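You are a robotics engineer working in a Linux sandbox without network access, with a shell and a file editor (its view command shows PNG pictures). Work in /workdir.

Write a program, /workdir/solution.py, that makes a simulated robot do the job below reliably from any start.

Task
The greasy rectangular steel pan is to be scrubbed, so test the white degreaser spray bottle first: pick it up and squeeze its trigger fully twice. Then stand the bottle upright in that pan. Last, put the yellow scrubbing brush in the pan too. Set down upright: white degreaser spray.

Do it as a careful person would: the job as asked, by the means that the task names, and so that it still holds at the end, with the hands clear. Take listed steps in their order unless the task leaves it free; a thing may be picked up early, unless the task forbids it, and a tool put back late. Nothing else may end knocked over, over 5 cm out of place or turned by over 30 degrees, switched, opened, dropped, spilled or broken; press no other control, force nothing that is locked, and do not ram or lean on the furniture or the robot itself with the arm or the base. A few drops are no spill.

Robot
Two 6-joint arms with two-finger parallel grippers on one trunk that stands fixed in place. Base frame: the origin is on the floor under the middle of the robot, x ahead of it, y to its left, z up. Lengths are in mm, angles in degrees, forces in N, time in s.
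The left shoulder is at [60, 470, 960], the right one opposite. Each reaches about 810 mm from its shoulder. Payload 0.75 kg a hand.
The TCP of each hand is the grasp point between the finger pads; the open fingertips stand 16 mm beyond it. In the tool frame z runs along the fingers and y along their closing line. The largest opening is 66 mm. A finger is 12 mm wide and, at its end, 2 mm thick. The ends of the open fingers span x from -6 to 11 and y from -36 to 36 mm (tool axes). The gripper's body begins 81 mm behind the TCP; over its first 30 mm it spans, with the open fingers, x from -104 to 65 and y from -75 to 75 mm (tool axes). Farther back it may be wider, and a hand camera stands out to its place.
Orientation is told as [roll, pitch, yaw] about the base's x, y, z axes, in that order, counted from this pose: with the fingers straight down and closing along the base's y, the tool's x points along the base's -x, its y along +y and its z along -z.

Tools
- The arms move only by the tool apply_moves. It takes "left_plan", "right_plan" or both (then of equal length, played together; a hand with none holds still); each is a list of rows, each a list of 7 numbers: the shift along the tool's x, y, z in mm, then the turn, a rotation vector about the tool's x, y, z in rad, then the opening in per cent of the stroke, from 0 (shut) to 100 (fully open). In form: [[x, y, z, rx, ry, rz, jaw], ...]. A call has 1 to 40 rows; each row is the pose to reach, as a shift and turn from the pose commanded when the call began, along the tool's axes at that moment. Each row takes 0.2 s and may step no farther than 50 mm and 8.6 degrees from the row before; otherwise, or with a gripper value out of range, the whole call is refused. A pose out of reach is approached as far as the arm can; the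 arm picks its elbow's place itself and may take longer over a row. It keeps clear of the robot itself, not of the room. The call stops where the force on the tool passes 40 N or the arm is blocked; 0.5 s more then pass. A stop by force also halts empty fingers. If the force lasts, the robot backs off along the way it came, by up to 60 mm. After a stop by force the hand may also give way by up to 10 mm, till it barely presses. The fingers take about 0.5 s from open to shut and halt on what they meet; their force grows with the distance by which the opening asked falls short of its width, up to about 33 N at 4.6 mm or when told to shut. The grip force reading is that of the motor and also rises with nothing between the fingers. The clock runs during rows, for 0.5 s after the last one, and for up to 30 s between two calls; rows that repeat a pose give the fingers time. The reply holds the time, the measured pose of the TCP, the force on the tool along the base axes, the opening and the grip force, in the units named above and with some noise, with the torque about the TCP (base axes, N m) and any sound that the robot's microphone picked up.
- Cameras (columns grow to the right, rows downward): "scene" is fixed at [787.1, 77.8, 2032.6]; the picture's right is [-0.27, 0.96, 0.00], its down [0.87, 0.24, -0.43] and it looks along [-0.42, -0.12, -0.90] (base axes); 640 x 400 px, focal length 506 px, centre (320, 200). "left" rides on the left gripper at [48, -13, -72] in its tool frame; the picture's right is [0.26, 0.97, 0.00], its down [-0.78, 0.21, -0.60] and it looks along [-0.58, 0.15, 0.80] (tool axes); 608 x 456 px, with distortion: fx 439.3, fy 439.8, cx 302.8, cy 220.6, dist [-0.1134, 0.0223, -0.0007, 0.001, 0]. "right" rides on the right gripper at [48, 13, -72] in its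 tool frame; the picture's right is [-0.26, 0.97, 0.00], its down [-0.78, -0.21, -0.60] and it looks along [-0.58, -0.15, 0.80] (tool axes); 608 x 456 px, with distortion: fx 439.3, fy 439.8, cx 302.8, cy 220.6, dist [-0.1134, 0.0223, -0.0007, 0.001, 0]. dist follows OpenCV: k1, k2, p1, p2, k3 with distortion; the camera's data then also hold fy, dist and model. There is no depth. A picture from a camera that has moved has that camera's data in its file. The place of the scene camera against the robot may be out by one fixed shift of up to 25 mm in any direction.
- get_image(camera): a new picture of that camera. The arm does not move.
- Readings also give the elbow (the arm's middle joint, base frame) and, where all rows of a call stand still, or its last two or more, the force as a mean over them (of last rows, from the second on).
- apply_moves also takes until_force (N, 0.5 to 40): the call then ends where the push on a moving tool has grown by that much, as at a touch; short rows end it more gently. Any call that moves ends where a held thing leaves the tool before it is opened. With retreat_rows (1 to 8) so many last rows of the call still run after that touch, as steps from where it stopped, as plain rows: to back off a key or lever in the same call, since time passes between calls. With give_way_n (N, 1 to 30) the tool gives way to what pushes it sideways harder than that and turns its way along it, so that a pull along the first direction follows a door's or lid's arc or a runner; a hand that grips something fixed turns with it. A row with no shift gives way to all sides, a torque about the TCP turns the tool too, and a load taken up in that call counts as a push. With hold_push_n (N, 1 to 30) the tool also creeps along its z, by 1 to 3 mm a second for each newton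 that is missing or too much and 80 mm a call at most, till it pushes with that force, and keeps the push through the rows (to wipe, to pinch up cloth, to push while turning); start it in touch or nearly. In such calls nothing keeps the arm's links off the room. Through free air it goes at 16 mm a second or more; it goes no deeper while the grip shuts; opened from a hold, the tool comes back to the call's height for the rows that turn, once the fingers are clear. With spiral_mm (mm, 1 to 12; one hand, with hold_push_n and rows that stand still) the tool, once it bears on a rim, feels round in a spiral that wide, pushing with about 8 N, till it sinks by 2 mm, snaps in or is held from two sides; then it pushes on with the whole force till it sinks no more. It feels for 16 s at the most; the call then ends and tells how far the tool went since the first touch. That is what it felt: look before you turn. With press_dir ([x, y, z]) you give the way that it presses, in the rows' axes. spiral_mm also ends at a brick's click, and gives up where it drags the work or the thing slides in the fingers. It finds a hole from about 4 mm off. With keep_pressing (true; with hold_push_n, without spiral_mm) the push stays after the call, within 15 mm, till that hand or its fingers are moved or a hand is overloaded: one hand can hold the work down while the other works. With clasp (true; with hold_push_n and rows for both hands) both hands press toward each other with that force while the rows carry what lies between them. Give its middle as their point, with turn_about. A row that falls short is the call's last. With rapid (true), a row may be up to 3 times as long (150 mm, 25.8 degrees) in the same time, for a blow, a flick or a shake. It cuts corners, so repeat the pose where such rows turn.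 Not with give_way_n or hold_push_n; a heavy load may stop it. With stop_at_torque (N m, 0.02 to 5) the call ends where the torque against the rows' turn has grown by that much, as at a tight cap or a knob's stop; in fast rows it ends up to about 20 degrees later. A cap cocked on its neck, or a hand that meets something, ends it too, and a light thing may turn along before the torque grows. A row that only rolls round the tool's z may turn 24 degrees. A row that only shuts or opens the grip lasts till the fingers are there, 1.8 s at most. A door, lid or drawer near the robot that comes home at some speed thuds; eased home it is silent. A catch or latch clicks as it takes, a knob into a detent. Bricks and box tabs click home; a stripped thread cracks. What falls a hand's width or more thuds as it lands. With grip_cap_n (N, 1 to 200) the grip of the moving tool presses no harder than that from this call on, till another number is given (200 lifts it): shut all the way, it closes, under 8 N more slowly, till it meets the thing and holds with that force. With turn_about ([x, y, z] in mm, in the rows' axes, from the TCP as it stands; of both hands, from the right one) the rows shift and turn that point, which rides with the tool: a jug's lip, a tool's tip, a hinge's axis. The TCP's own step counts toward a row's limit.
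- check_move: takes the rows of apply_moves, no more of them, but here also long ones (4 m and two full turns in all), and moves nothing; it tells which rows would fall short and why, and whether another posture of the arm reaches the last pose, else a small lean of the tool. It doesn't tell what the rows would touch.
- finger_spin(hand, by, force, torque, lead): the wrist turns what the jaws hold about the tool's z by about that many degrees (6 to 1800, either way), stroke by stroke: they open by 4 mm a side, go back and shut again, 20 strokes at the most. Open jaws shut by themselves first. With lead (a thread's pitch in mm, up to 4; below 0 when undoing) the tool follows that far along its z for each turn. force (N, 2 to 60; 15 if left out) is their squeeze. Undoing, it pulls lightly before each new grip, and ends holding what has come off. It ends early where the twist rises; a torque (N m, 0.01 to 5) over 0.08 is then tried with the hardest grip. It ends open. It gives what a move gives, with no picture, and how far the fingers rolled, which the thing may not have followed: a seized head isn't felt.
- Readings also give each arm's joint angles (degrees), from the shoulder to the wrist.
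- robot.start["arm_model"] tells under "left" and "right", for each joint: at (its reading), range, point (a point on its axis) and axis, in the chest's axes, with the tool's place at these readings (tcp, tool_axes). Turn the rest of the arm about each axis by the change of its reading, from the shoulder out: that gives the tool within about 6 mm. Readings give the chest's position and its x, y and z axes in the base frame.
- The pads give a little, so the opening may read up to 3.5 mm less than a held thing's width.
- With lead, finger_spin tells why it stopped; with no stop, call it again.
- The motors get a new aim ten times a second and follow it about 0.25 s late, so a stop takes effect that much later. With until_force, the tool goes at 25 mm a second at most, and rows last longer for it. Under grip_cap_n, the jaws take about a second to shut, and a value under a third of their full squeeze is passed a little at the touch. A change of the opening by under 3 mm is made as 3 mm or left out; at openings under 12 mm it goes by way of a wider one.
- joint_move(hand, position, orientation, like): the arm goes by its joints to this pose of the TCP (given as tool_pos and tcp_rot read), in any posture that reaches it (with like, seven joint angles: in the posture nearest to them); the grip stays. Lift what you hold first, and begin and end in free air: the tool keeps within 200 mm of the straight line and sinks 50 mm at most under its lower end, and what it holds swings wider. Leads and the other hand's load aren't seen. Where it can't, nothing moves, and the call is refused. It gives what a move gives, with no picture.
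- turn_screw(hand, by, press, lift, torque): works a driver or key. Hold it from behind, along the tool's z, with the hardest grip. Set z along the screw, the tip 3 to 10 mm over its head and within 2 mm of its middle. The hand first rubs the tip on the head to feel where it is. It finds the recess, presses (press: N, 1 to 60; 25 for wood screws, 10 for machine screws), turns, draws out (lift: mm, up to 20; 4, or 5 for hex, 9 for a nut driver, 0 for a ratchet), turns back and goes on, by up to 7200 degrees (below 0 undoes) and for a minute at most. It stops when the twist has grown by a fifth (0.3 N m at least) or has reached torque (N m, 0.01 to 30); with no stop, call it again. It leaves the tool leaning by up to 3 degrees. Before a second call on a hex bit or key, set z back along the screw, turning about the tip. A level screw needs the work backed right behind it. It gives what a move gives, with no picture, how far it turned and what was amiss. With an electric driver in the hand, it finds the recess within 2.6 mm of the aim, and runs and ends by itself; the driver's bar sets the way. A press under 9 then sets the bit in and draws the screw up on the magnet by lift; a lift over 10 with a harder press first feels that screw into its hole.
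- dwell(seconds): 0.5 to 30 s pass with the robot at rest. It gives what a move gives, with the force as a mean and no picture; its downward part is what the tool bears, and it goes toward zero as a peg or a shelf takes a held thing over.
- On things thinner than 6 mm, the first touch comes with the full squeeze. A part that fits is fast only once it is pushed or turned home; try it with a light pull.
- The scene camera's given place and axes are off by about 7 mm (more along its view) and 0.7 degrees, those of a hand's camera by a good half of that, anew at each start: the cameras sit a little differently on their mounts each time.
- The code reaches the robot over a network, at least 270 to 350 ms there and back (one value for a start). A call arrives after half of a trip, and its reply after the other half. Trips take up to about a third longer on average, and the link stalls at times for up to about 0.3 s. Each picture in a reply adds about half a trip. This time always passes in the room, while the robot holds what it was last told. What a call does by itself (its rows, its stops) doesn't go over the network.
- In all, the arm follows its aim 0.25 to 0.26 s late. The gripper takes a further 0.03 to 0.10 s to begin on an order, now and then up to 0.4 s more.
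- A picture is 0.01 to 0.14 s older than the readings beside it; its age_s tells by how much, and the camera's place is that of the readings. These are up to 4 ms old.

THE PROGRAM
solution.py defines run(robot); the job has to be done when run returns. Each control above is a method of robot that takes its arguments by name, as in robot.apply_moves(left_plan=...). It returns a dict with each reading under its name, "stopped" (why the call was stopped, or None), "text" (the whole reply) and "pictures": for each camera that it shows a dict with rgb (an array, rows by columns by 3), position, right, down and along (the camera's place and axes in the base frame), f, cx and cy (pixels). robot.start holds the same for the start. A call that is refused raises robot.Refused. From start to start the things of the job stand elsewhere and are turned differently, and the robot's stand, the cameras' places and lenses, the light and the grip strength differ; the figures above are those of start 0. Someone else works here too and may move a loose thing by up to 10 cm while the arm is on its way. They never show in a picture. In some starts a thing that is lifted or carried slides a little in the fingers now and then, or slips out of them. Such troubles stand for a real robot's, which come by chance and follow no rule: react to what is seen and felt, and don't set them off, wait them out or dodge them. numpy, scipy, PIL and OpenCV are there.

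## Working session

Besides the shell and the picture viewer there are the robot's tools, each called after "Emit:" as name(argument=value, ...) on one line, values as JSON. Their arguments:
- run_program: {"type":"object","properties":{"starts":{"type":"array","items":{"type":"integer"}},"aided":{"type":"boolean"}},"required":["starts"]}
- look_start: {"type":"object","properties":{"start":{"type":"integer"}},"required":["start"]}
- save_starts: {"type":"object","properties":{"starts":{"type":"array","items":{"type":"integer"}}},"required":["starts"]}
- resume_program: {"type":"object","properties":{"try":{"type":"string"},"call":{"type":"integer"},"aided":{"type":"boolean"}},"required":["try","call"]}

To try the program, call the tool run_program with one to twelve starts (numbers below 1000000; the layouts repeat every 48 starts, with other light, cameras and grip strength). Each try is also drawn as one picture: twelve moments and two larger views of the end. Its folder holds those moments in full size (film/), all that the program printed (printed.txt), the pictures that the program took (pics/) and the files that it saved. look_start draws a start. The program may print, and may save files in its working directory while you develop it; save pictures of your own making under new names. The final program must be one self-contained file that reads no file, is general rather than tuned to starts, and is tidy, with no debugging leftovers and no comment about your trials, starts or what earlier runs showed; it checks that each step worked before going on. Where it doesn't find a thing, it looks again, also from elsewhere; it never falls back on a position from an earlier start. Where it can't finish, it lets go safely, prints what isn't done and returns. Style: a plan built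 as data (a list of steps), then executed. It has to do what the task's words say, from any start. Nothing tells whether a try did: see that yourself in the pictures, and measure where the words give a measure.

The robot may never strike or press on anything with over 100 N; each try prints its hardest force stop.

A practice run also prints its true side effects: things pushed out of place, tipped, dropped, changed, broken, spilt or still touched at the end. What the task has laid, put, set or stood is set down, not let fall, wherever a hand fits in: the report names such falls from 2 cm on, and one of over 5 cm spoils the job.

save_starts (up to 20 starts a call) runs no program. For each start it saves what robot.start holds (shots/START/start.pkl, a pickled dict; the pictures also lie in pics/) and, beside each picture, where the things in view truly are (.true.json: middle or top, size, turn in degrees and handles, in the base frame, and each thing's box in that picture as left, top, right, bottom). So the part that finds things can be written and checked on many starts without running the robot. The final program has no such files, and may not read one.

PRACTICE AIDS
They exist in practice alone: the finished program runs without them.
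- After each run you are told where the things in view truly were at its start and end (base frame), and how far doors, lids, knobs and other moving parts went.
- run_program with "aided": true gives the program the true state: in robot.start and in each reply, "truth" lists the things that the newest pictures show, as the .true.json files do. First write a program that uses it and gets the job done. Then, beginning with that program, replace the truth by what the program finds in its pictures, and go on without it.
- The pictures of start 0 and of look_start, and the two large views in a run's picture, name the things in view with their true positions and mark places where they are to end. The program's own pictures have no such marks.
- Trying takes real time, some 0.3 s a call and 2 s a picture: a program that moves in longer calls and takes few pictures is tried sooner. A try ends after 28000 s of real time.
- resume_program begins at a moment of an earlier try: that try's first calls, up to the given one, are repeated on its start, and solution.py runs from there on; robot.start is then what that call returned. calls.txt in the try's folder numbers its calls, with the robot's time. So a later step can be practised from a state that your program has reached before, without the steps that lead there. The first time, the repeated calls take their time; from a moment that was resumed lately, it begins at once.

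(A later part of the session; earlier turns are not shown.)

```bash
cd /workdir/dev/src; cat a_geom.py b_kin.py e_space.py
```

```text
"""Tests the degreaser spray, stands it in the steel pan and lays the scrubbing brush beside it.

One hand holds the bottle by its neck while the other squeezes the trigger against the collar.
The job is the list PLAN at the end of this file. run() always takes the first step that isn't
done, so a step that went wrong, or was undone by someone, is taken up again.
"""

import heapq
import itertools
import warnings
from contextlib import contextmanager
from dataclasses import dataclass
from functools import cache, cached_property, partial

import cv2
import numpy as np
from scipy.spatial.transform import Rotation


class Setback(Exception):
    """A step did not work; the plan is taken up again at the first thing that is still undone."""


class Refusal(Setback):
    """The robot refused a call, and nothing has moved."""


# ---------------------------------------------------------------- geometry
# A pose is a 4 x 4 matrix in the base frame; lengths in mm, angles in degrees.

UP = np.array([0.0, 0.0, 1.0])


def spin(axis, degrees):
    c, s = np.cos(np.radians(degrees)), np.sin(np.radians(degrees))
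    i, j = {"x": (1, 2), "y": (2, 0), "z": (0, 1)}[axis]
    matrix = np.eye(3)
    matrix[i, i], matrix[i, j], matrix[j, i], matrix[j, j] = c, -s, s, c
    return matrix


def pose_of(place=(0, 0, 0), axes=None):
    pose = np.eye(4)
    pose[:3, 3] = place
    if axes is not None:
        pose[:3, :3] = axes
    return pose


def standing(x, y, z, yaw):
    return pose_of((x, y, z), spin("z", yaw))


def inverse(pose):
    return pose_of(-pose[:3, :3].T @ pose[:3, 3], pose[:3, :3].T)


def apply(pose, points):
    return np.asarray(points, float) @ pose[:3, :3].T + pose[:3, 3]


def shifted(pose, by):
    return pose_of(pose[:3, 3] + by, pose[:3, :3])


def turned(pose, axes, about):
    """The pose turned by a base-frame rotation about a base-frame point."""
    return pose_of(about + axes @ (pose[:3, 3] - about), axes @ pose[:3, :3])


def backed(pose, distance):
    """A tool pose drawn back along its fingers."""
    return shifted(pose, -distance * pose[:3, 2])


def turn_vector(axes):
    return Rotation.from_matrix(axes).as_rotvec()


def turn_matrix(vector):
    return Rotation.from_rotvec(vector).as_matrix()


def angle_between(a, b):
    return np.degrees(np.linalg.norm(turn_vector(a[:3, :3].T @ b[:3, :3])))


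def distance(a, b):
    return np.linalg.norm(a[:3, 3] - b[:3, 3])


def blend(a, b, share):
    turn = turn_matrix(share * turn_vector(a[:3, :3].T @ b[:3, :3]))
    return pose_of((1 - share) * a[:3, 3] + share * b[:3, 3], a[:3, :3] @ turn)


def wrap(degrees):
    return (degrees + 180) % 360 - 180


def heading(vector):
    return np.degrees(np.arctan2(vector[1], vector[0]))


def yaw_of(pose):
    return heading(pose[:3, 0])


def tilt_of(pose):
    return np.degrees(np.arccos(np.clip(pose[2, 2], -1, 1)))


def unit(vector):
    return vector / (np.linalg.norm(vector, axis=-1, keepdims=True) + 1e-9)


def righting(axis):
    """The smallest rotation that makes a direction vertical."""
    pivot = np.cross(axis, UP)
    return turn_matrix(unit(pivot) * np.arctan2(np.linalg.norm(pivot), axis[2]))


# ---------------------------------------------------------------- arm kinematics
# A posture is the six moving joints: waist, shoulder, elbow, forearm roll, wrist bend, hand roll.

SIDE = {"left": 1.0, "right": -1.0}
OTHER = {"left": "right", "right": "left"}
UPPER_ARM, UPPER_ARM_BEND, FOREARM, HAND = 305.9, 11.3, 300.0, 200.0
JOINT_LOW = np.array([-175, -104, 2, -175, -105, -175])
JOINT_HIGH = np.array([175, 70, 178, 175, 126, 175])
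PARKED = np.array([-40.0, -42, 100, 0, 95, 0])
FINGERS_DOWN = np.diag([-1.0, 1.0, -1.0])
FINGERS_LEVEL = spin("y", -90) @ FINGERS_DOWN


def shoulder(hand):
    return np.array([60.0, 470.0 * SIDE[hand], 960.0])


def tool_pose(place, bearing, dip, roll=0.0):
    """Fingers pointing along `bearing`, `dip` degrees below level; the camera is underneath."""
    return pose_of(place, spin("z", bearing) @ spin("y", dip) @ FINGERS_LEVEL @ spin("z", roll))


def forward(hand, posture):
    """The tool's pose, the elbow and the wrist in a posture."""
    sense = -SIDE[hand]
    waist = spin("z", sense * posture[0])
    elbow = shoulder(hand) + UPPER_ARM * (waist @ spin("y", posture[1] + UPPER_ARM_BEND))[:, 2]
    forearm = waist @ spin("y", posture[1] + posture[2] - 90)
    wrist = elbow + FOREARM * forearm[:, 0]
    axes = forearm @ spin("x", sense * posture[3]) @ spin("y", posture[4]) @ spin("x", sense * posture[5])
    axes = axes @ FINGERS_LEVEL
    return pose_of(wrist + HAND * axes[:, 2], axes), elbow, wrist


def stretch(hand, pose):
    """How far the wrist is from the shoulder when the tool has this pose."""
    return np.linalg.norm(pose[:3, 3] - HAND * pose[:3, 2] - shoulder(hand))


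def postures(hand, pose, margin=3.0):
    """The elbow-up postures that reach a pose, `margin` degrees inside the joints' limits."""
    wrist = pose[:3, 3] - HAND * pose[:3, 2] - shoulder(hand)
    span = np.linalg.norm(wrist)
    if not 100 < span < UPPER_ARM + FOREARM - 2:
        return []
    bearing, rise = heading(wrist), np.degrees(np.arcsin(wrist[2] / span))
    at_shoulder = np.degrees(np.arccos((UPPER_ARM ** 2 + span ** 2 - FOREARM ** 2) / (2 * UPPER_ARM * span)))
    at_wrist = np.degrees(np.arccos((FOREARM ** 2 + span ** 2 - UPPER_ARM ** 2) / (2 * FOREARM * span)))
    lean, dip = 90 - rise - at_shoulder - UPPER_ARM_BEND, at_wrist - rise
    rest = (spin("z", bearing) @ spin("y", dip)).T @ pose[:3, :3] @ FINGERS_LEVEL.T
    sense, found = -SIDE[hand], []
    for s in (1, -1):
        posture = np.array([sense * bearing, lean, dip + 90 - lean,
                            sense * heading((-s * rest[2, 0], s * rest[1, 0])),
                            s * np.degrees(np.arccos(np.clip(rest[0, 0], -1, 1))),
                            sense * heading((s * rest[0, 2], s * rest[0, 1]))])
        if (posture >= JOINT_LOW + margin).all() and (posture <= JOINT_HIGH - margin).all():
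            found.append(posture)
    return found


def nearest_posture(hand, pose, like):
    return min(postures(hand, pose), key=lambda p: np.abs(p - like).sum(), default=None)


def posture_with(hand, arm_joints, axes, like):
    """The posture with these waist, shoulder and elbow angles that gives the tool these axes, or None."""
    wrist = forward(hand, (*arm_joints, 0, 0, 0))[2]
    return nearest_posture(hand, pose_of(wrist + HAND * axes[:, 2], axes), like)


def leaning(hand, posture, lean):
    """The posture with another shoulder angle but the tool's height and axes kept, or None."""
    tool, _, wrist = forward(hand, posture)
    drop = shoulder(hand)[2] + UPPER_ARM * np.cos(np.radians(lean + UPPER_ARM_BEND)) - wrist[2]
    elbow = np.degrees(np.arcsin(np.clip(drop / FOREARM, -1, 1))) + 90 - lean
    return posture_with(hand, (posture[0], lean, elbow), tool[:3, :3], posture) if elbow > 25 else None


# The bottle is near the payload: far out, the shoulder can hold it and lean forward, but not draw it back.
LADEN_MASSES = np.array([0.85, 0.93, 0.98])     # at the elbow, the wrist and the tool, kg
MOST_MOMENT = 1.13                              # kg m


def overload(hand, posture):
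    """By how much the weight of an arm with the bottle is beyond what its shoulder can draw back."""
    tool, elbow, wrist = forward(hand, posture)
    outward = spin("z", -SIDE[hand] * posture[0])[:, 0]
    return LADEN_MASSES @ (np.array([elbow, wrist, tool[:3, 3]]) - shoulder(hand)) @ outward / 1000 - MOST_MOMENT


def farthest_lean(hand, posture):
    """The largest shoulder angle from which an arm with the bottle can come to this posture."""
    lean = posture[1]
    while (outer := leaning(hand, posture, lean + 2)) is not None and overload(hand, outer) < -0.01:
        lean += 2
    return lean + 0.5


# ---------------------------------------------------------------- clearance
# A solid is a list of boxes (low corner, high corner, radius added all round). What moves is
# checked as a cloud of points against such boxes.

BOTTLE_SOLID = [((0, 0, 10), (0, 0, 140), BOTTLE_RADIUS), ((0, 0, 140), (0, 0, 265), 19),
                ((-35, -10, 272), (55, 10, BOTTLE_HEIGHT), 0), ((30, -5, 237), (55, 5, 290), 0)]
BRUSH_SOLID = [((-62, -12, 0), (62, 12, 15), 20), ((-62, -5, 33), (55, 5, BRUSH_HEIGHT - 9), 9)]
PAN_SOLID = [box for low, high, inside in ((0, 50, PAN_BOTTOM + 3), (50, PAN_HEIGHT, PAN_MOUTH - 3))
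             for s in (-1, 1) for box in (
                 ((s * inside[0], -PAN_OUTSIDE[1], low), (s * PAN_OUTSIDE[0], PAN_OUTSIDE[1], high), 0),
                 ((-PAN_OUTSIDE[0], s * inside[1], low), (PAN_OUTSIDE[0], s * PAN_OUTSIDE[1], high), 0))]
SOLID = {"bottle": BOTTLE_SOLID, "brush": BRUSH_SOLID, "pan": PAN_SOLID}
LOOK = {"bottle": BOTTLE, "brush": BRUSH, "pan": PAN}
GRIPPER_SOLID = [((-38, -77, -110), (25, 77, -70), 0), ((-118, -25, -150), (-38, 25, -88), 0),
                 ((25, -32, -105), (68, 32, -68), 0), ((-42, -42, -215), (38, 42, -110), 0)]
TRUNK_SOLID = [((-150, -110, 0), (40, 110, 1500), 0), ((-100, -350, 0), (80, 350, 930), 0)]
LINK_RADIUS = 45.0


def finger_solid(opening):
    return [((-half, side * opening / 2, back), (half, side * (opening / 2 + thick), front), 0) for side in (-1, 1)
            for back, front, half, thick in ((-8, 16, 9, 8), (-38, -8, 18, 20), (-70, -38, 27, 30))]


def corners_of(low, high, radius=0):
    low, high = np.minimum(low, high) - radius, np.maximum(low, high) + radius
    return np.array(list(itertools.product(*zip(low, high))), float)


def cloud_of(solid, spacing=32):
    """Points along the edges of a solid's boxes."""
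    points = []
    for low, high, _ in solid:
        marks = [np.linspace(a, b, int(abs(b - a) // spacing) + 2) for a, b in zip(low, high)]
        points += [p for p in itertools.product(*marks) if sum(v in ends for v, *ends in zip(p, low, high)) >= 2]
    return np.array(points, float)


HAND_CLOUD = cloud_of(GRIPPER_SOLID + finger_solid(FULL_OPENING))
CLOUD = {"bottle": np.concatenate([lathe((0, 42), (50, 42), (100, 42), (146, 42), (191, 20))[::2],
                                   *BOTTLE_HEAD, *TRIGGER]),
         "brush": slab((0, 16, 33), (-81, 16), (-74, 24), (-40, 27), (0, 29), (42, 32), (70, 17), (82, 4))}


def link_pose(start, end):
    """A frame at `start` whose x runs to `end`."""
    along = end - start
    rise = np.degrees(np.arctan2(along[2], np.hypot(*along[:2])))
    return pose_of(start, spin("z", heading(along)) @ spin("y", -rise))


def arm_solids(hand, posture, opening):
    """An arm as a list of (solid, pose)."""
    tool, elbow, wrist = forward(hand, posture)
    return [(GRIPPER_SOLID + finger_solid(opening), tool),
            ([((0, 0, 0), (FOREARM, 0, 0), LINK_RADIUS)], link_pose(elbow, wrist)),
            ([((0, 0, 0), (UPPER_ARM, 0, 0), LINK_RADIUS)], link_pose(shoulder(hand), elbow))]


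class Obstacles:
    def __init__(self, solids):
        boxes = [(pose, np.array(low, float), np.array(high, float), radius)
                 for solid, pose in solids for low, high, radius in solid]
        self.axes = np.array([pose[:3, :3] for pose, _, _, _ in boxes])
        self.middles = np.array([apply(pose, (low + high) / 2) for pose, low, high, _ in boxes])[:, None]
        self.halves = np.array([abs(high - low) / 2 for _, low, high, _ in boxes])[:, None]
        self.radii = np.array([radius for _, _, _, radius in boxes])[:, None]

    def gaps(self, points):
        """For each point, how far it is from the nearest box; below zero inside one."""
        beyond = np.abs((points - self.middles) @ self.axes) - self.halves
        outside = np.linalg.norm(np.maximum(beyond, 0), axis=2)
        return (outside + np.minimum(beyond.max(2), 0) - self.radii).min(0)

    def gap(self, cloud, pose):
        return self.gaps(apply(pose, cloud)).min()

    def arm_gap(self, hand, posture, cloud=HAND_CLOUD):
        tool, elbow, wrist = forward(hand, posture)
        forearm = np.linspace(elbow, wrist, 7)
        gaps = self.gaps(np.concatenate([forearm, apply(tool, cloud)]))
        return min(gaps[:7].min() - LINK_RADIUS, gaps[7:].min())


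def joint_path(hand, start, goal):
    """The postures on the way when all joints turn evenly from one posture to another."""
    return list(np.linspace(start, goal, int(np.abs(goal - start).max() // 3) + 2))


def line_path(hand, start, goal):
    """The postures that take the tool straight from a posture to a pose; None if out of reach."""
    origin, path = forward(hand, start)[0], [start]
    count = int(max(distance(origin, goal) / 10, angle_between(origin, goal) / 2)) + 1
    for share in np.arange(1, count + 1) / count:
        posture = nearest_posture(hand, blend(origin, goal, share), path[-1])
        if posture is None or np.abs(posture - path[-1]).max() > 60:
            return None
        path.append(posture)
    return path


def eased(hand, path):
    """A path as an arm with the bottle can go it: where the shoulder can't draw back, the elbow keeps the height."""
    result = path[:1]
    for posture in path[1:]:
        steps = [leaning(hand, posture, lean) for lean in np.arange(result[-1][1], posture[1], -2)]
        if any(step is None for step in steps):
            return None
        if steps and overload(hand, steps[0]) > 0:
            result.append(steps[0])
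        else:
            result += (steps if len(steps) > 1 else []) + [posture]
    return result if np.abs(np.diff(result, axis=0)).max() < 60 else None


def level_path(hand, start, goal):
    """Like joint_path, but for an arm with the bottle, which stays upright; None where it can't."""
    first, last = forward(hand, start)[0], forward(hand, goal)[0]
    count = int(max(np.abs(goal - start)[:3].max(), angle_between(first, last)) / 1.5) + 1
    path = [start]
    for share in np.arange(1, count + 1) / count:
        posture = posture_with(hand, (start + share * (goal - start))[:3], blend(first, last, share)[:3, :3], path[-1])
        if posture is None or np.abs(posture - path[-1]).max() > 60:
            return None
        path.append(posture)
    return eased(hand, path)


def stops_near(hand, posture, most_lean):
    """Postures that have the tool above, or above and behind, where a posture has it."""
    tool = forward(hand, posture)[0]
    stops = [nearest_posture(hand, shifted(backed(tool, back), up * UP), posture)
             for up, back in ((50, 0), (100, 0), (60, 80), (200, 60), (200, 160))]
    stops = [leaning(hand, stop, most_lean) if stop is not None and stop[1] > most_lean else stop for stop in stops]
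    return [stop for stop in stops if stop is not None]


def detours_near(posture):
    """Postures that have the arm drawn in, raised or swung aside from a posture."""
    shapes = PARKED[1:], (-8, 50, 0, 110, posture[5]), (posture[1] - 12, posture[2] + 12, *posture[3:])
    return [np.array([posture[0] + aside, *shape]) for aside in (0, -18, 18) for shape in shapes]


def free_route(hand, start, goal, fields, cloud, level, roomy):
    """The legs of a way between two postures that keeps about `roomy` mm from all obstacles, or None.

    `fields` lists obstacles with how sure they are. Near its ends the way may be as close to them as these are."""
    ends = [(forward(hand, posture)[0], [field.arm_gap(hand, posture, cloud) for field, _ in fields])
            for posture in (start, goal)]

    def narrowness(leg):
        worst = 0.0
        for posture in leg[len(leg) // 2:] + leg[:len(leg) // 2]:
            tool = forward(hand, posture)[0]
            for k, (field, sureness) in enumerate(fields):
                wanted = min(roomy, *(gaps[k] - 4 + 0.15 * distance(tool, end) for end, gaps in ends))
                worst = max(worst, sureness * (wanted - field.arm_gap(hand, posture, cloud)))
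            if worst > 0.7 * roomy:
                return np.inf
        return 12 * max(worst - 2, 0)

    def length(a, b):
        return np.linalg.norm((a - b) * (1, 1, 1, 0.4, 0.4, 0.4))

    most_lean = max(farthest_lean(hand, goal) - 0.5, start[1]) if level else np.inf
    stops = [goal] + stops_near(hand, start, most_lean) + stops_near(hand, goal, most_lean)
    stops += [] if level else detours_near(start) + detours_near(goal)
    # A* over the stops; a leg is worked out only when its turn comes, and then queued again with its narrowness.
    order, reached = itertools.count(), set()
    queue = [(0.0, next(order), 0.0, -1, [[start]], True)]
    while queue:
        bound, _, cost, stop, legs, checked = heapq.heappop(queue)
        if stop in reached:
            continue
        if not checked:
            leg = (level_path if level else joint_path)(hand, legs[-1][-1], stops[stop])
            extra = np.inf if leg is None else narrowness(leg)
            if extra < np.inf:
                heapq.heappush(queue, (bound + extra, next(order), cost + extra, stop, legs + [leg], True))
        elif stop == 0:
            return legs[1:]
        else:
            reached.add(stop)
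            for k, posture in enumerate(stops):
                further = cost + 15 + length(legs[-1][-1], posture)
                heapq.heappush(queue, (further + length(posture, goal), next(order), further, k, legs, False))
    return None
```

```bash
cd /workdir/dev/src; cat f_robot.py g_room.py
```

```text
# ---------------------------------------------------------------- robot

# A soft joint hangs below its aim by SAG times the weight on it, and trails the aim in the sense
# of its last motion by STICK plus STICK_BY_WEIGHT times that weight. Moves aim ahead by as much.
MASSES = np.array([0.3, 0.5, 0.5])      # at the elbow, the wrist and the tool, kg
LOAD = {None: 0.0, "brush": 0.05, "bottle": 0.45}
SAG = np.array([0, 2.5, 1.1, 3.0, 3.0, 0])
STICK = np.array([0.12, 0.35, 0.4, 0.2, 0.25, 0.2])
STICK_BY_WEIGHT = np.array([0, 1.2, 0.2, 0, 0, 0])
EMPTY_OPENING = 12.0
SWING = np.array([32, 25, 32, 60, 50, 60])      # the most that each joint turns in one joint_move


class Arm:
    def __init__(self, rig, hand):
        self.rig, self.hand = rig, hand
        self.jaw = 100.0
        self.held, self.grip = None, None       # what it holds, and the tool's pose in that thing's frame
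        self.fresh = None                       # the grip and the collar's slope before the bottle could slide
        self.way_out = []                       # the poses that take the hand back out from a thing
        self.goal, self.shunned = None, []      # the pose that it last set out for, and those that ended badly
        self.sense = np.zeros(6)                # how each joint moved last, -1 to 1
        self.lead = self.lag(self.posture)      # how far the joints' aims are ahead of them
        self.mount = None                       # the camera's pose in the tool's frame

    def reading(self, name):
        return self.rig.readings[f"{self.hand}_{name}"]

    @property
    def pose(self):
        turn = Rotation.from_euler("xyz", self.reading("tcp_rot"), degrees=True).as_matrix()
        return pose_of(self.reading("tool_pos"), turn @ FINGERS_DOWN)

    @property
    def posture(self):
        joints = np.delete(self.reading("joint angles"), 2)
        exact = nearest_posture(self.hand, self.pose, joints)
        return exact if exact is not None and np.abs(exact - joints).max() < 3 else joints

    @property
    def lean(self):
        return int(np.ceil(self.posture[1]))

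    @property
    def opening(self):
        return self.reading("opening")

    @property
    def load_pose(self):
        return self.pose @ inverse(self.grip)

    @property
    def cloud(self):
        """Points of the hand and of what it holds, in the tool's frame."""
        if self.held is None:
            return HAND_CLOUD
        return np.concatenate([HAND_CLOUD, apply(inverse(self.grip), CLOUD[self.held])])

    def lag(self, posture):
        def energy(joints):
            tool, elbow, wrist = forward(self.hand, joints)
            return (MASSES @ (elbow[2], wrist[2], tool[2, 3]) + LOAD[self.held] * tool[2, 3]) / 1000

        level = energy(posture)
        weight = np.array([energy(posture + nudge) - level for nudge in np.degrees(1e-3) * np.eye(6)]) / 1e-3
        return SAG * weight + self.sense * (STICK + STICK_BY_WEIGHT * np.abs(weight))

    def aim_for(self, posture, coming_from):
        """The pose to command so that the arm comes to rest in this posture."""
        self.sense = np.clip(self.sense + (posture - coming_from) / 0.15, -1, 1)
        if self.held == "bottle" and posture[1] < coming_from[1] + 1e-3 and overload(self.hand, posture) > 0:
            self.sense[1] = 0
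        self.lead = self.lag(posture)
        return forward(self.hand, posture + self.lead)[0]

    def follow(self, path, pace):
        """Plays a path of postures smoothly, at up to `pace` mm a row."""
        path = np.array(path)
        places = np.array([forward(self.hand, posture)[0][:3, 3] for posture in path])
        effort = np.maximum(np.linalg.norm(np.diff(places, axis=0), axis=1) / pace,
                            np.abs(np.diff(path, axis=0)).max(1) / min(0.4 * pace, 5))
        effort = np.concatenate([[0], np.cumsum(effort + 1e-6)])
        share = np.linspace(0, 1, int(1.3 * effort[-1]) + 3)
        marks = effort[-1] * (share - 0.3 * np.sin(2 * np.pi * share) / (2 * np.pi))
        steps = np.stack([np.interp(marks, effort, joint) for joint in path.T], axis=1)
        aims = [forward(self.hand, steps[0] + self.lead)[0]]
        early = path[0] - (path[min(2, len(path) - 1)] - path[0])
        for posture, before in zip(steps, [early, *steps]):
            aim, last = self.aim_for(posture, before), aims[-1]
            parts = int(max(distance(last, aim) / 30, angle_between(last, aim) / 7.5)) + 1
            aims += [blend(last, aim, (k + 1) / parts) for k in range(parts)]
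        aims.append(aims[-1])
        for first in range(0, len(aims) - 1, 40):
            moves = [inverse(aims[first]) @ aim for aim in aims[first + 1:first + 41]]
            rows = [[*move[:3, 3].tolist(), *turn_vector(move[:3, :3]).tolist(), self.jaw] for move in moves]
            self.rig.call("apply_moves", **{f"{self.hand}_plan": rows})

    def path_through(self, goals, start=None):
        """The postures that take the tool straight from pose to pose, or None."""
        path = [self.posture if start is None else start]
        for goal in goals:
            leg = line_path(self.hand, path[-1], goal)
            if leg and self.held == "bottle":
                leg = eased(self.hand, leg)
            if leg is None:
                return None
            path += leg[1:]
        return path

    def move(self, *goals, pace=20.0):
        """Takes the tool straight from pose to pose; gives the pose where it is to come to rest."""
        path = self.path_through(goals)
        if path is None:
            raise Setback(f"a pose is out of the {self.hand} arm's reach")
        self.follow(path, pace)
        return forward(self.hand, path[-1])[0]

    def settle(self, goal, within, pace=20.0):
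        """Moves to a pose, and again while the joints' friction leaves the tool too far from it."""
        for _ in range(3):
            if distance(self.move(goal, pace=pace), self.pose) <= within:
                break

    def swing(self, goal):
        """Goes by the joints to a posture, in steps too short for the robot to choose another way."""
        start = self.posture
        for posture in np.linspace(start, goal, int((np.abs(goal - start) / SWING).max()) + 2)[1:]:
            sense, lead = self.sense, self.lead
            aim = self.aim_for(posture, self.posture)
            with warnings.catch_warnings(action="ignore"):
                angles = Rotation.from_matrix(aim[:3, :3] @ FINGERS_DOWN).as_euler("xyz", degrees=True)
            try:
                self.rig.call("joint_move", hand=self.hand, position=aim[:3, 3].tolist(),
                              orientation=angles.tolist(), like=np.insert(posture, 2, 0).tolist())
            except Refusal:
                self.sense, self.lead = sense, lead
                self.follow(joint_path(self.hand, self.posture, posture), 20)

    def set_jaw(self, opening, rows=2):
        """Opens or shuts the fingers (opening in mm) and gives the reply."""
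        self.jaw = float(np.clip(100 * opening / FULL_OPENING, 0, 100))
        return self.rig.call("apply_moves", **{f"{self.hand}_plan": [[0, 0, 0, 0, 0, 0, self.jaw]] * rows})

    def calibrate(self, picture):
        """Finds how the camera really sits from where the open fingers show in its picture."""
        view = View(picture, inverse(self.pose) @ View.camera_of(picture))
        axes = view.camera[:3, :3]
        _, pose, shift = view.search(FINGERS, [pose_of(d * axes[:, 2]) for d in range(-12, 13, 4)], 40, 2)[0]
        guess = shifted(pose, axes[:, :2] @ shift * 100 / view.f)
        fingers = view.fit(FINGERS, guess, np.array([8, 8, 8, 0.3, 0.3, 0.3]), (12, 8, 8, 5, 3, 3))
        self.mount = inverse(fingers.pose) @ view.camera
        return fingers.score

    def look(self):
        picture = self.rig.picture(self.hand)
        view = View(picture, self.pose @ self.mount)
        view.hide(finger_parts(self.opening), self.pose, 8)
        return view


class Rig:
    """The robot with its newest readings."""

    def __init__(self, robot):
        self.robot, self.readings = robot, dict(robot.start)
        self.arms = {hand: Arm(self, hand) for hand in SIDE}

    def call(self, name, **arguments):
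        try:
            reply = getattr(self.robot, name)(**arguments)
        except self.robot.Refused as refusal:
            raise Refusal(f"a move was refused: {refusal}") from None
        self.readings.update(reply)
        for hand, arm in self.arms.items():
            if reply.get("stopped") and (f"{hand}_plan" in arguments or arguments.get("hand") == hand):
                arm.lead = np.zeros(6)      # a stop sets the aim back to where the arm is
        for arm in self.arms.values():
            if arm.held and arm.opening < EMPTY_OPENING:
                lost, arm.held = arm.held, None
                raise Setback(f"the {lost} slipped out of the {arm.hand} hand")
        if reply.get("stopped"):
            raise Setback(f"a move was stopped: {reply['stopped']}")
        return reply

    def picture(self, camera):
        return self.call("get_image", camera=camera)["pictures"][camera]

    def other(self, arm):
        return self.arms[OTHER[arm.hand]]

    def holding(self, name):
        return next((arm for arm in self.arms.values() if arm.held == name), None)


# ---------------------------------------------------------------- what is where

FINDERS = {"pan": find_pan, "bottle": find_bottle, "brush": find_brush}
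GOOD_SCORE = 0.5
COUNTER_SOLID = [((150, -1000, COUNTER - 200), (1200, 1000, COUNTER), 0)]


class Room:
    """The things' poses in the scene camera's frame, and how each hand's readings are off against it."""

    def __init__(self, rig):
        self.rig, self.poses = rig, {}
        self.camera_error = None
        self.biases = {}
        self.seen_by_hand = set()       # things that only a hand's camera could find

    def bias(self, hand):
        return self.biases.get(hand, self.biases.get(OTHER[hand], np.zeros(3)))

    def scene_pose(self, name):
        arm = self.rig.holding(name)
        return shifted(arm.load_pose, -self.bias(arm.hand)) if arm else self.poses.get(name)

    def pose(self, name, hand):
        """A thing's pose by one hand's readings."""
        return shifted(self.scene_pose(name), self.bias(hand))

    def over_pan(self, point, half):
        """Whether a point is within a rectangle round the pan's middle."""
        return "pan" in self.poses and (np.abs(apply(inverse(self.poses["pan"]), point)[:2]) < half).all()

    def in_pan(self, name):
        return name in self.poses and self.over_pan(self.poses[name][:3, 3], PAN_BOTTOM - 15)

    def solids(self, hand, without=()):
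        """The counter, the things and the other arm by one hand's readings, as a list of (solid, pose)."""
        arm, other = self.rig.arms[hand], self.rig.arms[OTHER[hand]]
        solids = [(SOLID[name], self.scene_pose(name)) for name in SOLID
                  if name not in without and name != arm.held and self.scene_pose(name) is not None]
        if "counter" not in without:
            solids.append((COUNTER_SOLID, np.eye(4)))
        if "arm" not in without:
            solids += [(solid, shifted(pose, -self.bias(other.hand)))
                       for solid, pose in arm_solids(other.hand, other.posture, other.opening)]
        return [(solid, shifted(pose, self.bias(hand))) for solid, pose in solids]

    def unseen(self, hand):
        """Where other things may stand: tall ones beyond the pan and along the wall, low ones at the back and side."""
        pan = self.poses.get("pan", standing(400, 100, COUNTER, 0))
        (x, y), back = pan[:2, 3], max(apply(pan, rounded_rectangle(PAN_OUTSIDE, 30, 0))[:, 0].max(), 550)
        boxes = [((800, -1000, COUNTER), (1200, 1000, 1700), 0),
                 ((back + 130, y - 140, COUNTER), (1200, y + 100, COUNTER + 130), 100),
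                 ((max(x + 170, 560), -1000, COUNTER), (1200, 1000, COUNTER + 50), 0),
                 ((420, -1000, COUNTER), (1200, y - 630, COUNTER + 50), 0)]
        return [(boxes, pose_of(self.bias(hand)))]

    def overview(self, picture=None):
        """The scene camera's view, without what the arms hide."""
        picture = picture or self.rig.picture("scene")
        view = View(picture, shifted(View.camera_of(picture), -(self.camera_error or 0.0) * UP))
        for arm in self.rig.arms.values():
            for solid, pose in arm_solids(arm.hand, arm.posture, arm.opening):
                view.hide([corners_of(*box) for box in solid], shifted(pose, -self.bias(arm.hand)),
                          3 if arm.hand in self.biases else 8)
        return view

    def survey(self, view=None):
        """Looks where the things that are not in a hand stand now."""
        view = view or self.overview()
        for name in ("bottle", "brush"):
            if self.rig.holding(name):
                view.hide(LOOK[name].parts, self.scene_pose(name), 4)
        for name in FINDERS:
            if not self.rig.holding(name):
                self.locate(view, name)
                if name == "bottle" and name in self.poses:
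                    view.hide(BOTTLE.parts, self.poses[name], 2)

    def locate(self, view, name):
        """Checks a thing at its last place, and else searches for it; one that has left that place is forgotten."""
        still = None
        if name in self.poses:
            still = view.fit(LOOK[name], self.poses[name], np.array([6, 6, 3, 0.3, 0.3, 3]), (4, 3, 3))
            if still.score > 0.72 and still.seen > 0.5:
                if still.seen > 0.8:
                    self.note(view, name, still.pose)
                return
        found = FINDERS[name](view)
        if found and found.score > GOOD_SCORE and found.seen > 0.4 and (not still or found.worth > still.worth + 0.08):
            if name == "pan" and self.camera_error is None and found.score > 0.8 and found.seen > 0.8:
                self.camera_error = found.pose[2, 3] - COUNTER
                view.camera = shifted(view.camera, -self.camera_error * UP)
                found.pose = shifted(found.pose, -self.camera_error * UP)
            self.note(view, name, found.pose)
        elif still and still.seen > 0.4 and still.score < 0.7 * GOOD_SCORE and name not in self.seen_by_hand:
            del self.poses[name]

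    def note(self, view, name, pose):
        """Takes down a fitted pose, slid along the line of sight until it stands on the counter or in the pan."""
        middle, yaw = apply(pose, LOOK[name].middle), yaw_of(pose)
        level = COUNTER + (PAN_FLOOR if name != "pan" and self.over_pan(middle, PAN_BOTTOM) else 0)
        middle = view.at_height(view.project(middle), level + LOOK[name].middle[2])
        if name in self.poses:      # from afar, a thing's two ends are easily mistaken for each other
            before = self.poses[name]
            if name == "pan":
                yaw += 180 * round((yaw_of(before) - yaw) / 180)
            elif np.hypot(*(middle - before[:3, 3])[:2]) < 40 and abs(wrap(yaw - yaw_of(before))) > 35:
                yaw = yaw_of(before)
        self.poses[name] = standing(middle[0], middle[1], level, yaw)

    def missing(self):
        return [name for name in SOLID if self.scene_pose(name) is None]

    def look_out(self, arm):
        """Searches with a hand's camera for what the scene camera doesn't show."""
        view = arm.look()
        for name in self.missing():
            found = find_from_afar(view, LOOK[name])
            if found and found.score > 0.68:
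                x, y, _ = apply(found.pose, LOOK[name].middle) - self.bias(arm.hand)
                self.poses[name] = standing(x, y, COUNTER, yaw_of(found.pose))
                self.seen_by_hand.add(name)

    def sight(self, arm, name, expected, slack, yaws, all_round):
        """A thing's pose by a hand's camera, or None where it is not about where it is expected."""
        search = partial(find_near, arm.look(), LOOK[name], slack=slack, tilts=(-4, 0, 4) if slack > 12 else (0,))
        found = search(expected, yaws)
        for turn in range(60, 360, 60) if all_round else ():
            other = search(expected, range(turn - 24, turn + 25, 12))
            if other and (not found or other.worth > found.worth + 0.03):
                found = other
        return found.pose if found and found.score > 0.45 and found.seen > 0.15 else None

    def check_over_pan(self, arm):
        """Corrects a hand's bias by how what it holds stands to the pan in the scene camera's picture."""
        name, view = arm.held, self.overview()
        expected = self.scene_pose(name)
        found = view.search(LOOK[name], [expected], 14, 1)
        pose = slid_on_level(view, LOOK[name], expected, found[0][2])
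        held = view.fit(LOOK[name], pose, np.array([15, 15, 3, 3, 3, 5]), (5, 3, 3))
        self.survey(view)
        if "pan" not in self.poses:
            raise Setback("the pan is no longer seen")
        if held.score > 0.6 and held.seen > 0.45:
            self.biases[arm.hand] = self.bias(arm.hand) + (expected - held.pose)[:3, 3] * (1, 1, 0)
        return held
```

```bash
cd /workdir/dev/src; cat h_plans.py
```

```text
# ---------------------------------------------------------------- choosing grips and places
# Every choice is the cheapest of a set of candidates; the cost grows as an arm nears its limits
# or a gap gets narrow, and is infinite where it can't be done.

WAIST, HOLD_DIP = 209.0, -8.0
BRUSH_DIPS = (88, 74, 60, 48)
LIFT, OVER_RIM = 60.0, PAN_HEIGHT + 36
BOTTLE_GIRTH = ((150, 195, 215, 235, 320, 350), (42, 22, 22, 55, 55, 0))     # heights, and its reach there
SECOND_PICK = 3.0       # the cost of setting a thing down on the way to take it anew


def over(value, limit, scale):
    return (max(0.0, value - limit) / scale) ** 2


def tightness(gap, roomy=28.0, least=6.0):
    return np.inf if gap < least else over(-gap, -roomy, 0.4 * (roomy - least))


def easiest_posture(hand, pose):
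    """The posture with the least roll; fingers that point upward never have the wrist rolled over."""
    usable = [p for p in postures(hand, pose, 8) if pose[2, 2] < 0 or p[4] < 0 or abs(p[3]) < 45]
    return min(usable, key=lambda p: abs(p[3]) + 0.3 * abs(p[5]), default=None)


def strain(hand, pose):
    span = stretch(hand, pose)
    posture = easiest_posture(hand, pose) if span < 590 else None
    if posture is None:
        return np.inf
    roll, bend, hand_roll = np.abs(posture[3:])
    return (over(span, 530, 45) + over(-span, -300, 50) + over(roll, 45, 60) + over(hand_roll, 100, 50)
            + over(bend, 85 if posture[4] > 0 else 55, 35) + over(-bend, -16, 9) + over(posture[0], 75, 12))


def waist_grip(bearing):
    """The tool's pose in the bottle's frame when it holds the waist of the neck."""
    return tool_pose((0, 0, WAIST), bearing, HOLD_DIP) @ pose_of((0, 0, 4))


def grip_bearing(grip):
    return int(wrap(10 * round(heading(grip[:3, 2]) / 10)))


def waist_approach(grip):
    ahead = unit(grip[:3, 2] * (1, 1, 0))
    return [shifted(grip, -gap * ahead) for gap in (135, 80, 45, 0)]


def handle_grip(end, dip):
    """The tool's pose in the brush's frame when it holds the middle of the handle."""
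    return tool_pose((-5, 0, 70), end, dip)


def handle_approach(grip):
    return [grip @ pose_of((35, 0, -105)), grip @ pose_of((8, 0, -55)), grip]


def trigger_pose(side, yaw, across, depth, lower=0.0):
    """The tool's pose in the bottle's frame with one finger before the trigger and one behind the collar.

    `yaw` turns the fingers from square toward the bottle's back, `across` is the offset of their middle
    toward the trigger, and `depth` is how far their tips are past the bottle's axis."""
    return tool_pose((0, 0, 247), -side * (90 + yaw), 18) @ pose_of((lower - 2.7, side * across, depth - 16.6))


def trigger_approach(side):
    """Trigger and collar together fill the open fingers, so the fingers go in aslant."""
    return [trigger_pose(side, 42, 11.5, depth, lower) for depth, lower in ((-125, 22), (-80, 6), (-48, 0), (-20, 0), (7, 0))]


def trigger_seat(side):
    return trigger_pose(side, 10, 14, 11)


APPROACH = {"bottle": waist_approach, "brush": handle_approach}


def over_rim(hand, name, goal):
    """The tool's pose above a goal with the thing over the pan's rim; a brush may lean for more reach."""
    tool = shifted(goal, OVER_RIM * UP)
    outward = unit((goal[:3, 3] - shoulder(hand)) * (1, 1, 0))
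    for lean in (0, 8, 16, 24) if name == "brush" else (0,):
        above = turned(tool, turn_matrix(np.radians(lean) * np.cross(outward, UP)), tool[:3, 3])
        above = shifted(above, 1.3 * lean * UP)
        if stretch(hand, above) < 578:
            break
    return above


def short_of(hand, tool):
    """A pose a little nearer the shoulder, from which all corrections lead outward."""
    return shifted(tool, -12 * unit((tool[:3, 3] - shoulder(hand)) * (1, 1, 0)))


def anywhere(pose):
    return True


class Planner:
    """Choices for one hand, given where things stand now."""

    def __init__(self, room, hand):
        self.room, self.hand = room, hand
        self.floor = COUNTER + room.bias(hand)[2]
        self.unseen = Obstacles(room.unseen(hand))

    @cached_property
    def pan(self):
        return self.room.pose("pan", self.hand)

    @cache
    def around(self, name, *without):
        """What is in the way of handling a thing; by the brush's turn the bottle has left the counter."""
        gone = () if self.room.in_pan("bottle") else ("bottle",)
        return Obstacles(self.room.solids(self.hand, ("arm", name, *gone, *without)))

    def bearings(self, place, widest):
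        radial = 10 * round(heading(place - shoulder(self.hand)) / 10)
        return range(radial - widest, radial + widest + 1, 10)

    def effort(self, tool):
        """The cost of a pose of the tool, raised for each time that it has ended badly."""
        shunned = self.room.rig.arms[self.hand].shunned
        return strain(self.hand, tool) + 3 * sum(distance(tool, s) < 40 and angle_between(tool, s) < 15 for s in shunned)

    def handling(self, tools, *without):
        """The cost of taking the hand through some poses."""
        cost = max(self.effort(tool) for tool in tools)
        if cost == np.inf:
            return cost
        joints = [easiest_posture(self.hand, tool) for tool in tools]
        gap = min(self.around(*without).arm_gap(self.hand, posture) for posture in joints)
        doubt = min(self.unseen.gap(HAND_CLOUD, tool) for tool in tools)
        return cost + tightness(gap) + min(over(-doubt, -15, 15), 8)

    def taking(self, name, pose, grip):
        stages = APPROACH[name](grip)
        cost = self.handling([pose @ stages[0], pose @ stages[-1]], name)
        return max(cost, strain(self.hand, over_rim(self.hand, name, pose @ grip)))

    def putting(self, name, pose, grip, *without):
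        cost = self.handling([pose @ grip, over_rim(self.hand, name, pose @ grip)], name, *without)
        if cost == np.inf or name == "bottle" and easiest_posture(self.hand, pose @ waist_approach(grip)[1]) is None:
            return np.inf
        return cost + min(over(-self.unseen.gap(CLOUD[name], shifted(pose, LIFT * UP)), -10, 15), 8)

    # -- where to hold the bottle for the other hand

    @cached_property
    def stations(self):
        """(cost, place) of the places for the bottle's foot, low over the counter or else over the rim."""
        found = []
        for x, y in itertools.product((330, 380, 430), range(-200, 251, 50)):
            below = self.around("bottle", "counter").gap(CLOUD["bottle"][:56], standing(x, y, self.floor, 0))
            outside = (np.abs(apply(inverse(self.pan), (x, y, 0))[:2]) > PAN_MOUTH).any()
            if below > 25 and outside:
                found.append((0.0, (x, y, self.floor + LIFT)))
            found.append((1.0 if below > 10 else 2.0, (x, y, self.floor + OVER_RIM)))
        return found

    @cache
    def holding_at(self, place, bearing):
        """(cost, the shoulder's angle, the largest one to come from) for holding the bottle at a station."""
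        tool = standing(*place, 0) @ waist_grip(bearing)
        cost = self.effort(tool)
        if cost == np.inf:
            return cost, 0, 0
        posture = easiest_posture(self.hand, tool)
        return cost, int(np.ceil(posture[1])), farthest_lean(self.hand, posture)

    @cache
    def squeezing_at(self, place, yaw):
        """(cost, side) for the other hand to work the trigger of a bottle that is held like this."""
        bottle, hand = standing(*place, yaw), OTHER[self.hand]
        side = 1 if apply(inverse(bottle), shoulder(hand))[1] > 0 else -1
        stages = trigger_approach(side)
        return max(strain(hand, bottle @ tool) for tool in (stages[0], stages[-1], trigger_seat(side))), side

    @staticmethod
    @cache
    def crowding(held_at, side):
        """The cost of the two hands' nearness to each other, and of a holding finger under the trigger's tip."""
        holder = Obstacles([(GRIPPER_SOLID + finger_solid(32), waist_grip(held_at))])
        gap = min(holder.gap(HAND_CLOUD, tool) for tool in (trigger_approach(side)[-1], trigger_seat(side)))
        return np.inf if gap < 2.5 else over(-gap, -9, 4) + 2 * (95 < abs(held_at) < 165)

    # -- where to put things

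    def counter_places(self, depths=(320, 350, 390, 440, 490)):
        places = [np.array([x, y, self.floor]) for x in depths for y in range(-310, 121, 30)]
        return [place for place in places if not self.room.over_pan(place - self.room.bias(self.hand), PAN_OUTSIDE)]

    def spot_below(self, arm):
        """The pose of a held thing if it were set straight down, on the counter or in the pan."""
        load = arm.load_pose
        inside = self.room.over_pan(load[:3, 3] - self.room.bias(self.hand), PAN_BOTTOM)
        return standing(*load[:2, 3], self.floor + PAN_FLOOR * inside, yaw_of(load))

    def counter_options(self, arm):
        """(cost, pose) for setting a held thing down on the counter, cheapest first."""
        name, grip = arm.held, arm.grip
        poses = [standing(*place, bearing - heading(grip[:3, 2]))
                 for place in self.counter_places(range(320, 611, 40))[::2] for bearing in self.bearings(place, 80)[::2]]
        poses = [pose for pose in poses if name != "bottle" or self.comes_from(arm.lean, shifted(pose @ grip, LIFT * UP))]
        options = []
        for pose in poses + [below for below in [self.spot_below(arm)] if below[2, 3] == self.floor]:
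            cost = self.room_for(name, pose)
            options.append((cost if cost == np.inf else cost + self.putting(name, pose, grip), pose))
        return sorted((option for option in options if option[0] < np.inf), key=lambda option: option[0])

    def comes_from(self, lean, tool):
        """Whether the arm with the bottle gets to a pose from where its shoulder has this angle."""
        posture = easiest_posture(self.hand, tool)
        return posture is not None and (lean <= posture[1] or lean <= farthest_lean(self.hand, posture))

    @cached_property
    def bottle_places(self):
        """(cost, place, bearing, the largest shoulder angle to come from) in the empty pan, cheapest first."""
        found = []
        for margin, x, y in itertools.product((24, 12), (-1, -0.5, 0, 0.5, 1), (-1, 0, 1)):
            place = apply(self.pan, (*(PAN_BOTTOM - BOTTLE_RADIUS - margin) * (x, y), PAN_FLOOR))
            for bearing in self.bearings(place, 80)[::2] if abs(x) == 1 or y else ():
                pose, grip = standing(*place, 0), waist_grip(bearing)
                cost = self.putting("bottle", pose, grip) + tightness(margin, 24, 0)
                if cost < np.inf:
                    posture = easiest_posture(self.hand, short_of(self.hand, over_rim(self.hand, "bottle", pose @ grip)))
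                    if posture is not None:
                        found.append((cost, tuple(place), bearing, farthest_lean(self.hand, posture)))
        return sorted(found)

    def room_for(self, name, pose):
        """The cost of a place on the counter by its nearness to the other things and to the front edge."""
        foot = CLOUD[name][CLOUD[name][:, 2] <= PAN_HEIGHT]
        gap = min(self.around(name, "counter").gap(foot, shifted(pose, up * UP)) for up in (0, LIFT))
        return tightness(gap, 35, 12) + over(-apply(pose, foot)[:, 0].min(), -280, 20)

    @cache
    def brush_places(self, dip):
        """(cost, the brush's pose, the points swept on the way down) in the empty pan, cheapest first."""
        found, grip = [], handle_grip(0, dip)
        cloud = np.concatenate([apply(inverse(grip), CLOUD["brush"]), HAND_CLOUD])
        for yaw in range(0, 360, 15):
            spare = PAN_BOTTOM - np.abs(CLOUD["brush"] @ spin("z", yaw).T).max(0)[:2]
            for margin, x, y in itertools.product((22, 10), (-1, 0, 1), (-1, 0, 1)):
                offset = np.maximum(spare - margin, 0) * (x, y)
                pose = self.pan @ standing(*offset, PAN_FLOOR, yaw)
                ahead = abs(wrap(yaw_of(pose) - heading(pose[:3, 3] - shoulder(self.hand))))
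                if (x or y) and ahead < (125 if dip > 80 else 80) and stretch(self.hand, pose @ grip) < 590:
                    cost = self.putting("brush", pose, grip, "bottle") + tightness(min(spare - abs(offset)), 22, 0)
                    if cost < np.inf:
                        way = (blend(pose @ grip, over_rim(self.hand, "brush", pose @ grip), share) for share in (0, 0.5, 1))
                        found.append((cost, pose, np.concatenate([apply(tool, cloud) for tool in way])))
        return sorted(found, key=lambda place: place[0])

    def brush_place(self, foot, dip):
        """(cost, the brush's pose) of the best place beside a bottle with this foot, for a grip at end 0."""
        best = (np.inf, None)
        for cost, pose, swept in self.brush_places(dip):
            if cost >= best[0]:
                break
            gap = (np.hypot(*(swept - foot)[:, :2].T) - np.interp(swept[:, 2] - foot[2], *BOTTLE_GIRTH)).min()
            best = min(best, (cost + tightness(gap, 32, 8), pose), key=lambda b: b[0])
        return best

    @cache
    def brush_grip(self, dip):
        """(cost, grip) for taking the brush from where it lies."""
        return self.brush_grip_at(self.room.pose("brush", self.hand), dip)

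    def brush_grip_at(self, pose, dip):
        return min(((self.taking("brush", pose, handle_grip(end, dip)), handle_grip(end, dip)) for end in (0, 180)),
                   key=lambda option: option[0])


class Choices:
    """Choices that weigh both hands and the steps still to come."""

    def __init__(self, room):
        self.room = room
        self.planners = {hand: Planner(room, hand) for hand in SIDE}

    def for_other(self, hand, pose):
        """A pose by one hand's readings, told by the other's."""
        return shifted(pose, self.room.bias(OTHER[hand]) - self.room.bias(hand))

    @cache
    def brush_stop(self, hand, dip, next_dip):
        """(cost, pose) for laying the brush on the counter, held at end 0, for the other hand to take."""
        giver, taker, best = self.planners[hand], self.planners[OTHER[hand]], (np.inf, None)
        for place in giver.counter_places():
            between = heading(place - shoulder(hand)) + SIDE[hand] * np.array([0, 20, 40, 60, 80, -20])
            for yaw in 15 * np.round(between / 15):
                pose = standing(*place, yaw)
                handed = self.for_other(hand, pose)
                if (stretch(hand, pose @ handle_grip(0, dip)) < 590
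                        and min(stretch(taker.hand, handed @ handle_grip(end, next_dip)) for end in (0, 180)) < 590):
                    cost = giver.room_for("brush", pose)
                    if cost < best[0]:
                        cost += giver.putting("brush", pose, handle_grip(0, dip))
                    if cost < best[0]:
                        best = min(best, (cost + taker.brush_grip_at(handed, next_dip)[0], pose), key=lambda b: b[0])
        return best

    @cache
    def brush_fetch(self, hand, dip):
        """(cost, the hand that takes it first, that grip) for getting the brush into a hand at this dip."""
        if "brush" not in self.room.poses:
            return 0.0, hand, None
        cost, grip = self.planners[hand].brush_grip(dip)
        best = (cost, hand, grip)
        for first_dip in BRUSH_DIPS[:3]:
            cost, grip = self.planners[OTHER[hand]].brush_grip(first_dip)
            if cost + SECOND_PICK < best[0]:
                cost += SECOND_PICK + self.brush_stop(OTHER[hand], first_dip, dip)[0]
                best = min(best, (cost, OTHER[hand], grip), key=lambda b: b[0])
        return best

    def brush_use(self, hand, dip, foot):
        """(cost, pose, whether in the pan) of where to lay a brush that is held at end 0: in the pan, or on the way."""
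        cost, pose = self.planners[hand].brush_place(foot + self.room.bias(hand), dip)
        best = (cost, pose, True)
        for next_dip in BRUSH_DIPS:
            cost = SECOND_PICK + self.planners[OTHER[hand]].brush_place(foot + self.room.bias(OTHER[hand]), next_dip)[0]
            if cost < best[0]:
                stop_cost, pose = self.brush_stop(hand, dip, next_dip)
                best = min(best, (cost + stop_cost, pose, False), key=lambda b: b[0])
        return best

    @cache
    def brush_way(self, x, y):
        """(cost, the hand that puts it, its dip) for getting the brush into the pan beside the bottle's foot."""
        foot = np.array([x, y, COUNTER + PAN_FLOOR])
        options = sorted((planner.brush_place(foot + self.room.bias(hand), dip)[0], hand, dip)
                         for hand, planner in self.planners.items() for dip in BRUSH_DIPS)
        best = (np.inf, None, None)
        for cost, hand, dip in options:
            if cost < best[0]:
                best = min(best, (cost + self.brush_fetch(hand, dip)[0], hand, dip), key=lambda b: b[0])
        return best

    # `lean` is the shoulder's angle of the arm that has the bottle, rounded up, and `passable` tells
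    # whether it finds a way to a pose of the bottle; for later steps that is taken for granted.

    @cache
    def bottle_place(self, hand, lean=-90, held_at=0, passable=anywhere):
        """(cost, the bottle's pose) for standing it in the pan with room left for the brush."""
        best = (np.inf, None)
        for cost, place, bearing, farthest in self.planners[hand].bottle_places:
            if cost < best[0] and lean <= farthest:
                cost += min(self.brush_way(*np.round(place - self.room.bias(hand))[:2])[0], 30)
                if cost < best[0] and passable(pose := standing(*place, bearing - held_at)):
                    best = (cost, pose)
        return best

    @cached_property
    def least_place(self):
        return min(self.bottle_place(hand)[0] for hand in SIDE)

    @cache
    def station(self, hand, lean, held_at, passable=anywhere):
        """(cost with the steps after it, the bottle's pose, the side to come from) for squeezing."""
        planner, best = self.planners[hand], (np.inf, None, None)
        for least, place in planner.stations:
            for bearing in planner.bearings(place, 80):
                cost, next_lean, farthest = planner.holding_at(place, bearing)
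                if least + cost + self.least_place < best[0] and lean <= farthest:
                    yaw = wrap(bearing - held_at)
                    squeezing, side = planner.squeezing_at(place, yaw)
                    cost += least + squeezing + planner.crowding(held_at, side)
                    if cost + self.least_place < best[0]:
                        cost += min(self.bottle_place(hand, next_lean)[0], self.cost_anew(next_lean))
                        if cost < best[0] and passable(pose := standing(*place, yaw)):
                            best = (cost, pose, side)
        return best

    def cost_anew(self, lean):
        """About what is still to be done with the bottle costs if it is first set down and taken anew."""
        return 2.5 * SECOND_PICK + self.least_place + over(lean, 25, 12)

    def bottle_grip(self, poses, squeeze, reluctance=0.0):
        """(cost, hand, grip) for taking the bottle, given its pose by each hand's readings."""
        options = []
        for hand, pose in poses.items():
            for bearing in self.planners[hand].bearings(pose[:3, 3], 60):
                grip = waist_grip(grip_bearing(waist_grip(bearing - yaw_of(pose))))
                options.append((self.planners[hand].taking("bottle", pose, grip), hand, grip))
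        best = (np.inf, None, None)
        for cost, hand, grip in sorted(options, key=lambda option: option[0]):
            if cost + self.least_place < best[0]:
                lean = int(np.ceil(easiest_posture(hand, poses[hand] @ grip)[1] + 2))
                use = self.station(hand, lean, grip_bearing(grip)) if squeeze else self.bottle_place(hand, lean)
                cost += min(use[0], self.cost_anew(lean) + reluctance)
                best = min(best, (cost, hand, grip), key=lambda b: b[0])
        return best

    def bottle_stop(self, arm, squeeze, passable):
        """(cost, pose) for standing the held bottle on the counter so that it is best taken anew."""
        best = (np.inf, None)
        for rank, (cost, pose) in enumerate(self.planners[arm.hand].counter_options(arm)):
            if cost + SECOND_PICK + self.least_place + 1 < best[0] and (rank < 60 or best[0] == np.inf):
                poses = {arm.hand: pose, OTHER[arm.hand]: self.for_other(arm.hand, pose)}
                cost += SECOND_PICK + self.bottle_grip(poses, squeeze, 10)[0]
                if cost < best[0] and passable(pose):
                    best = (cost, pose)
        return best
```

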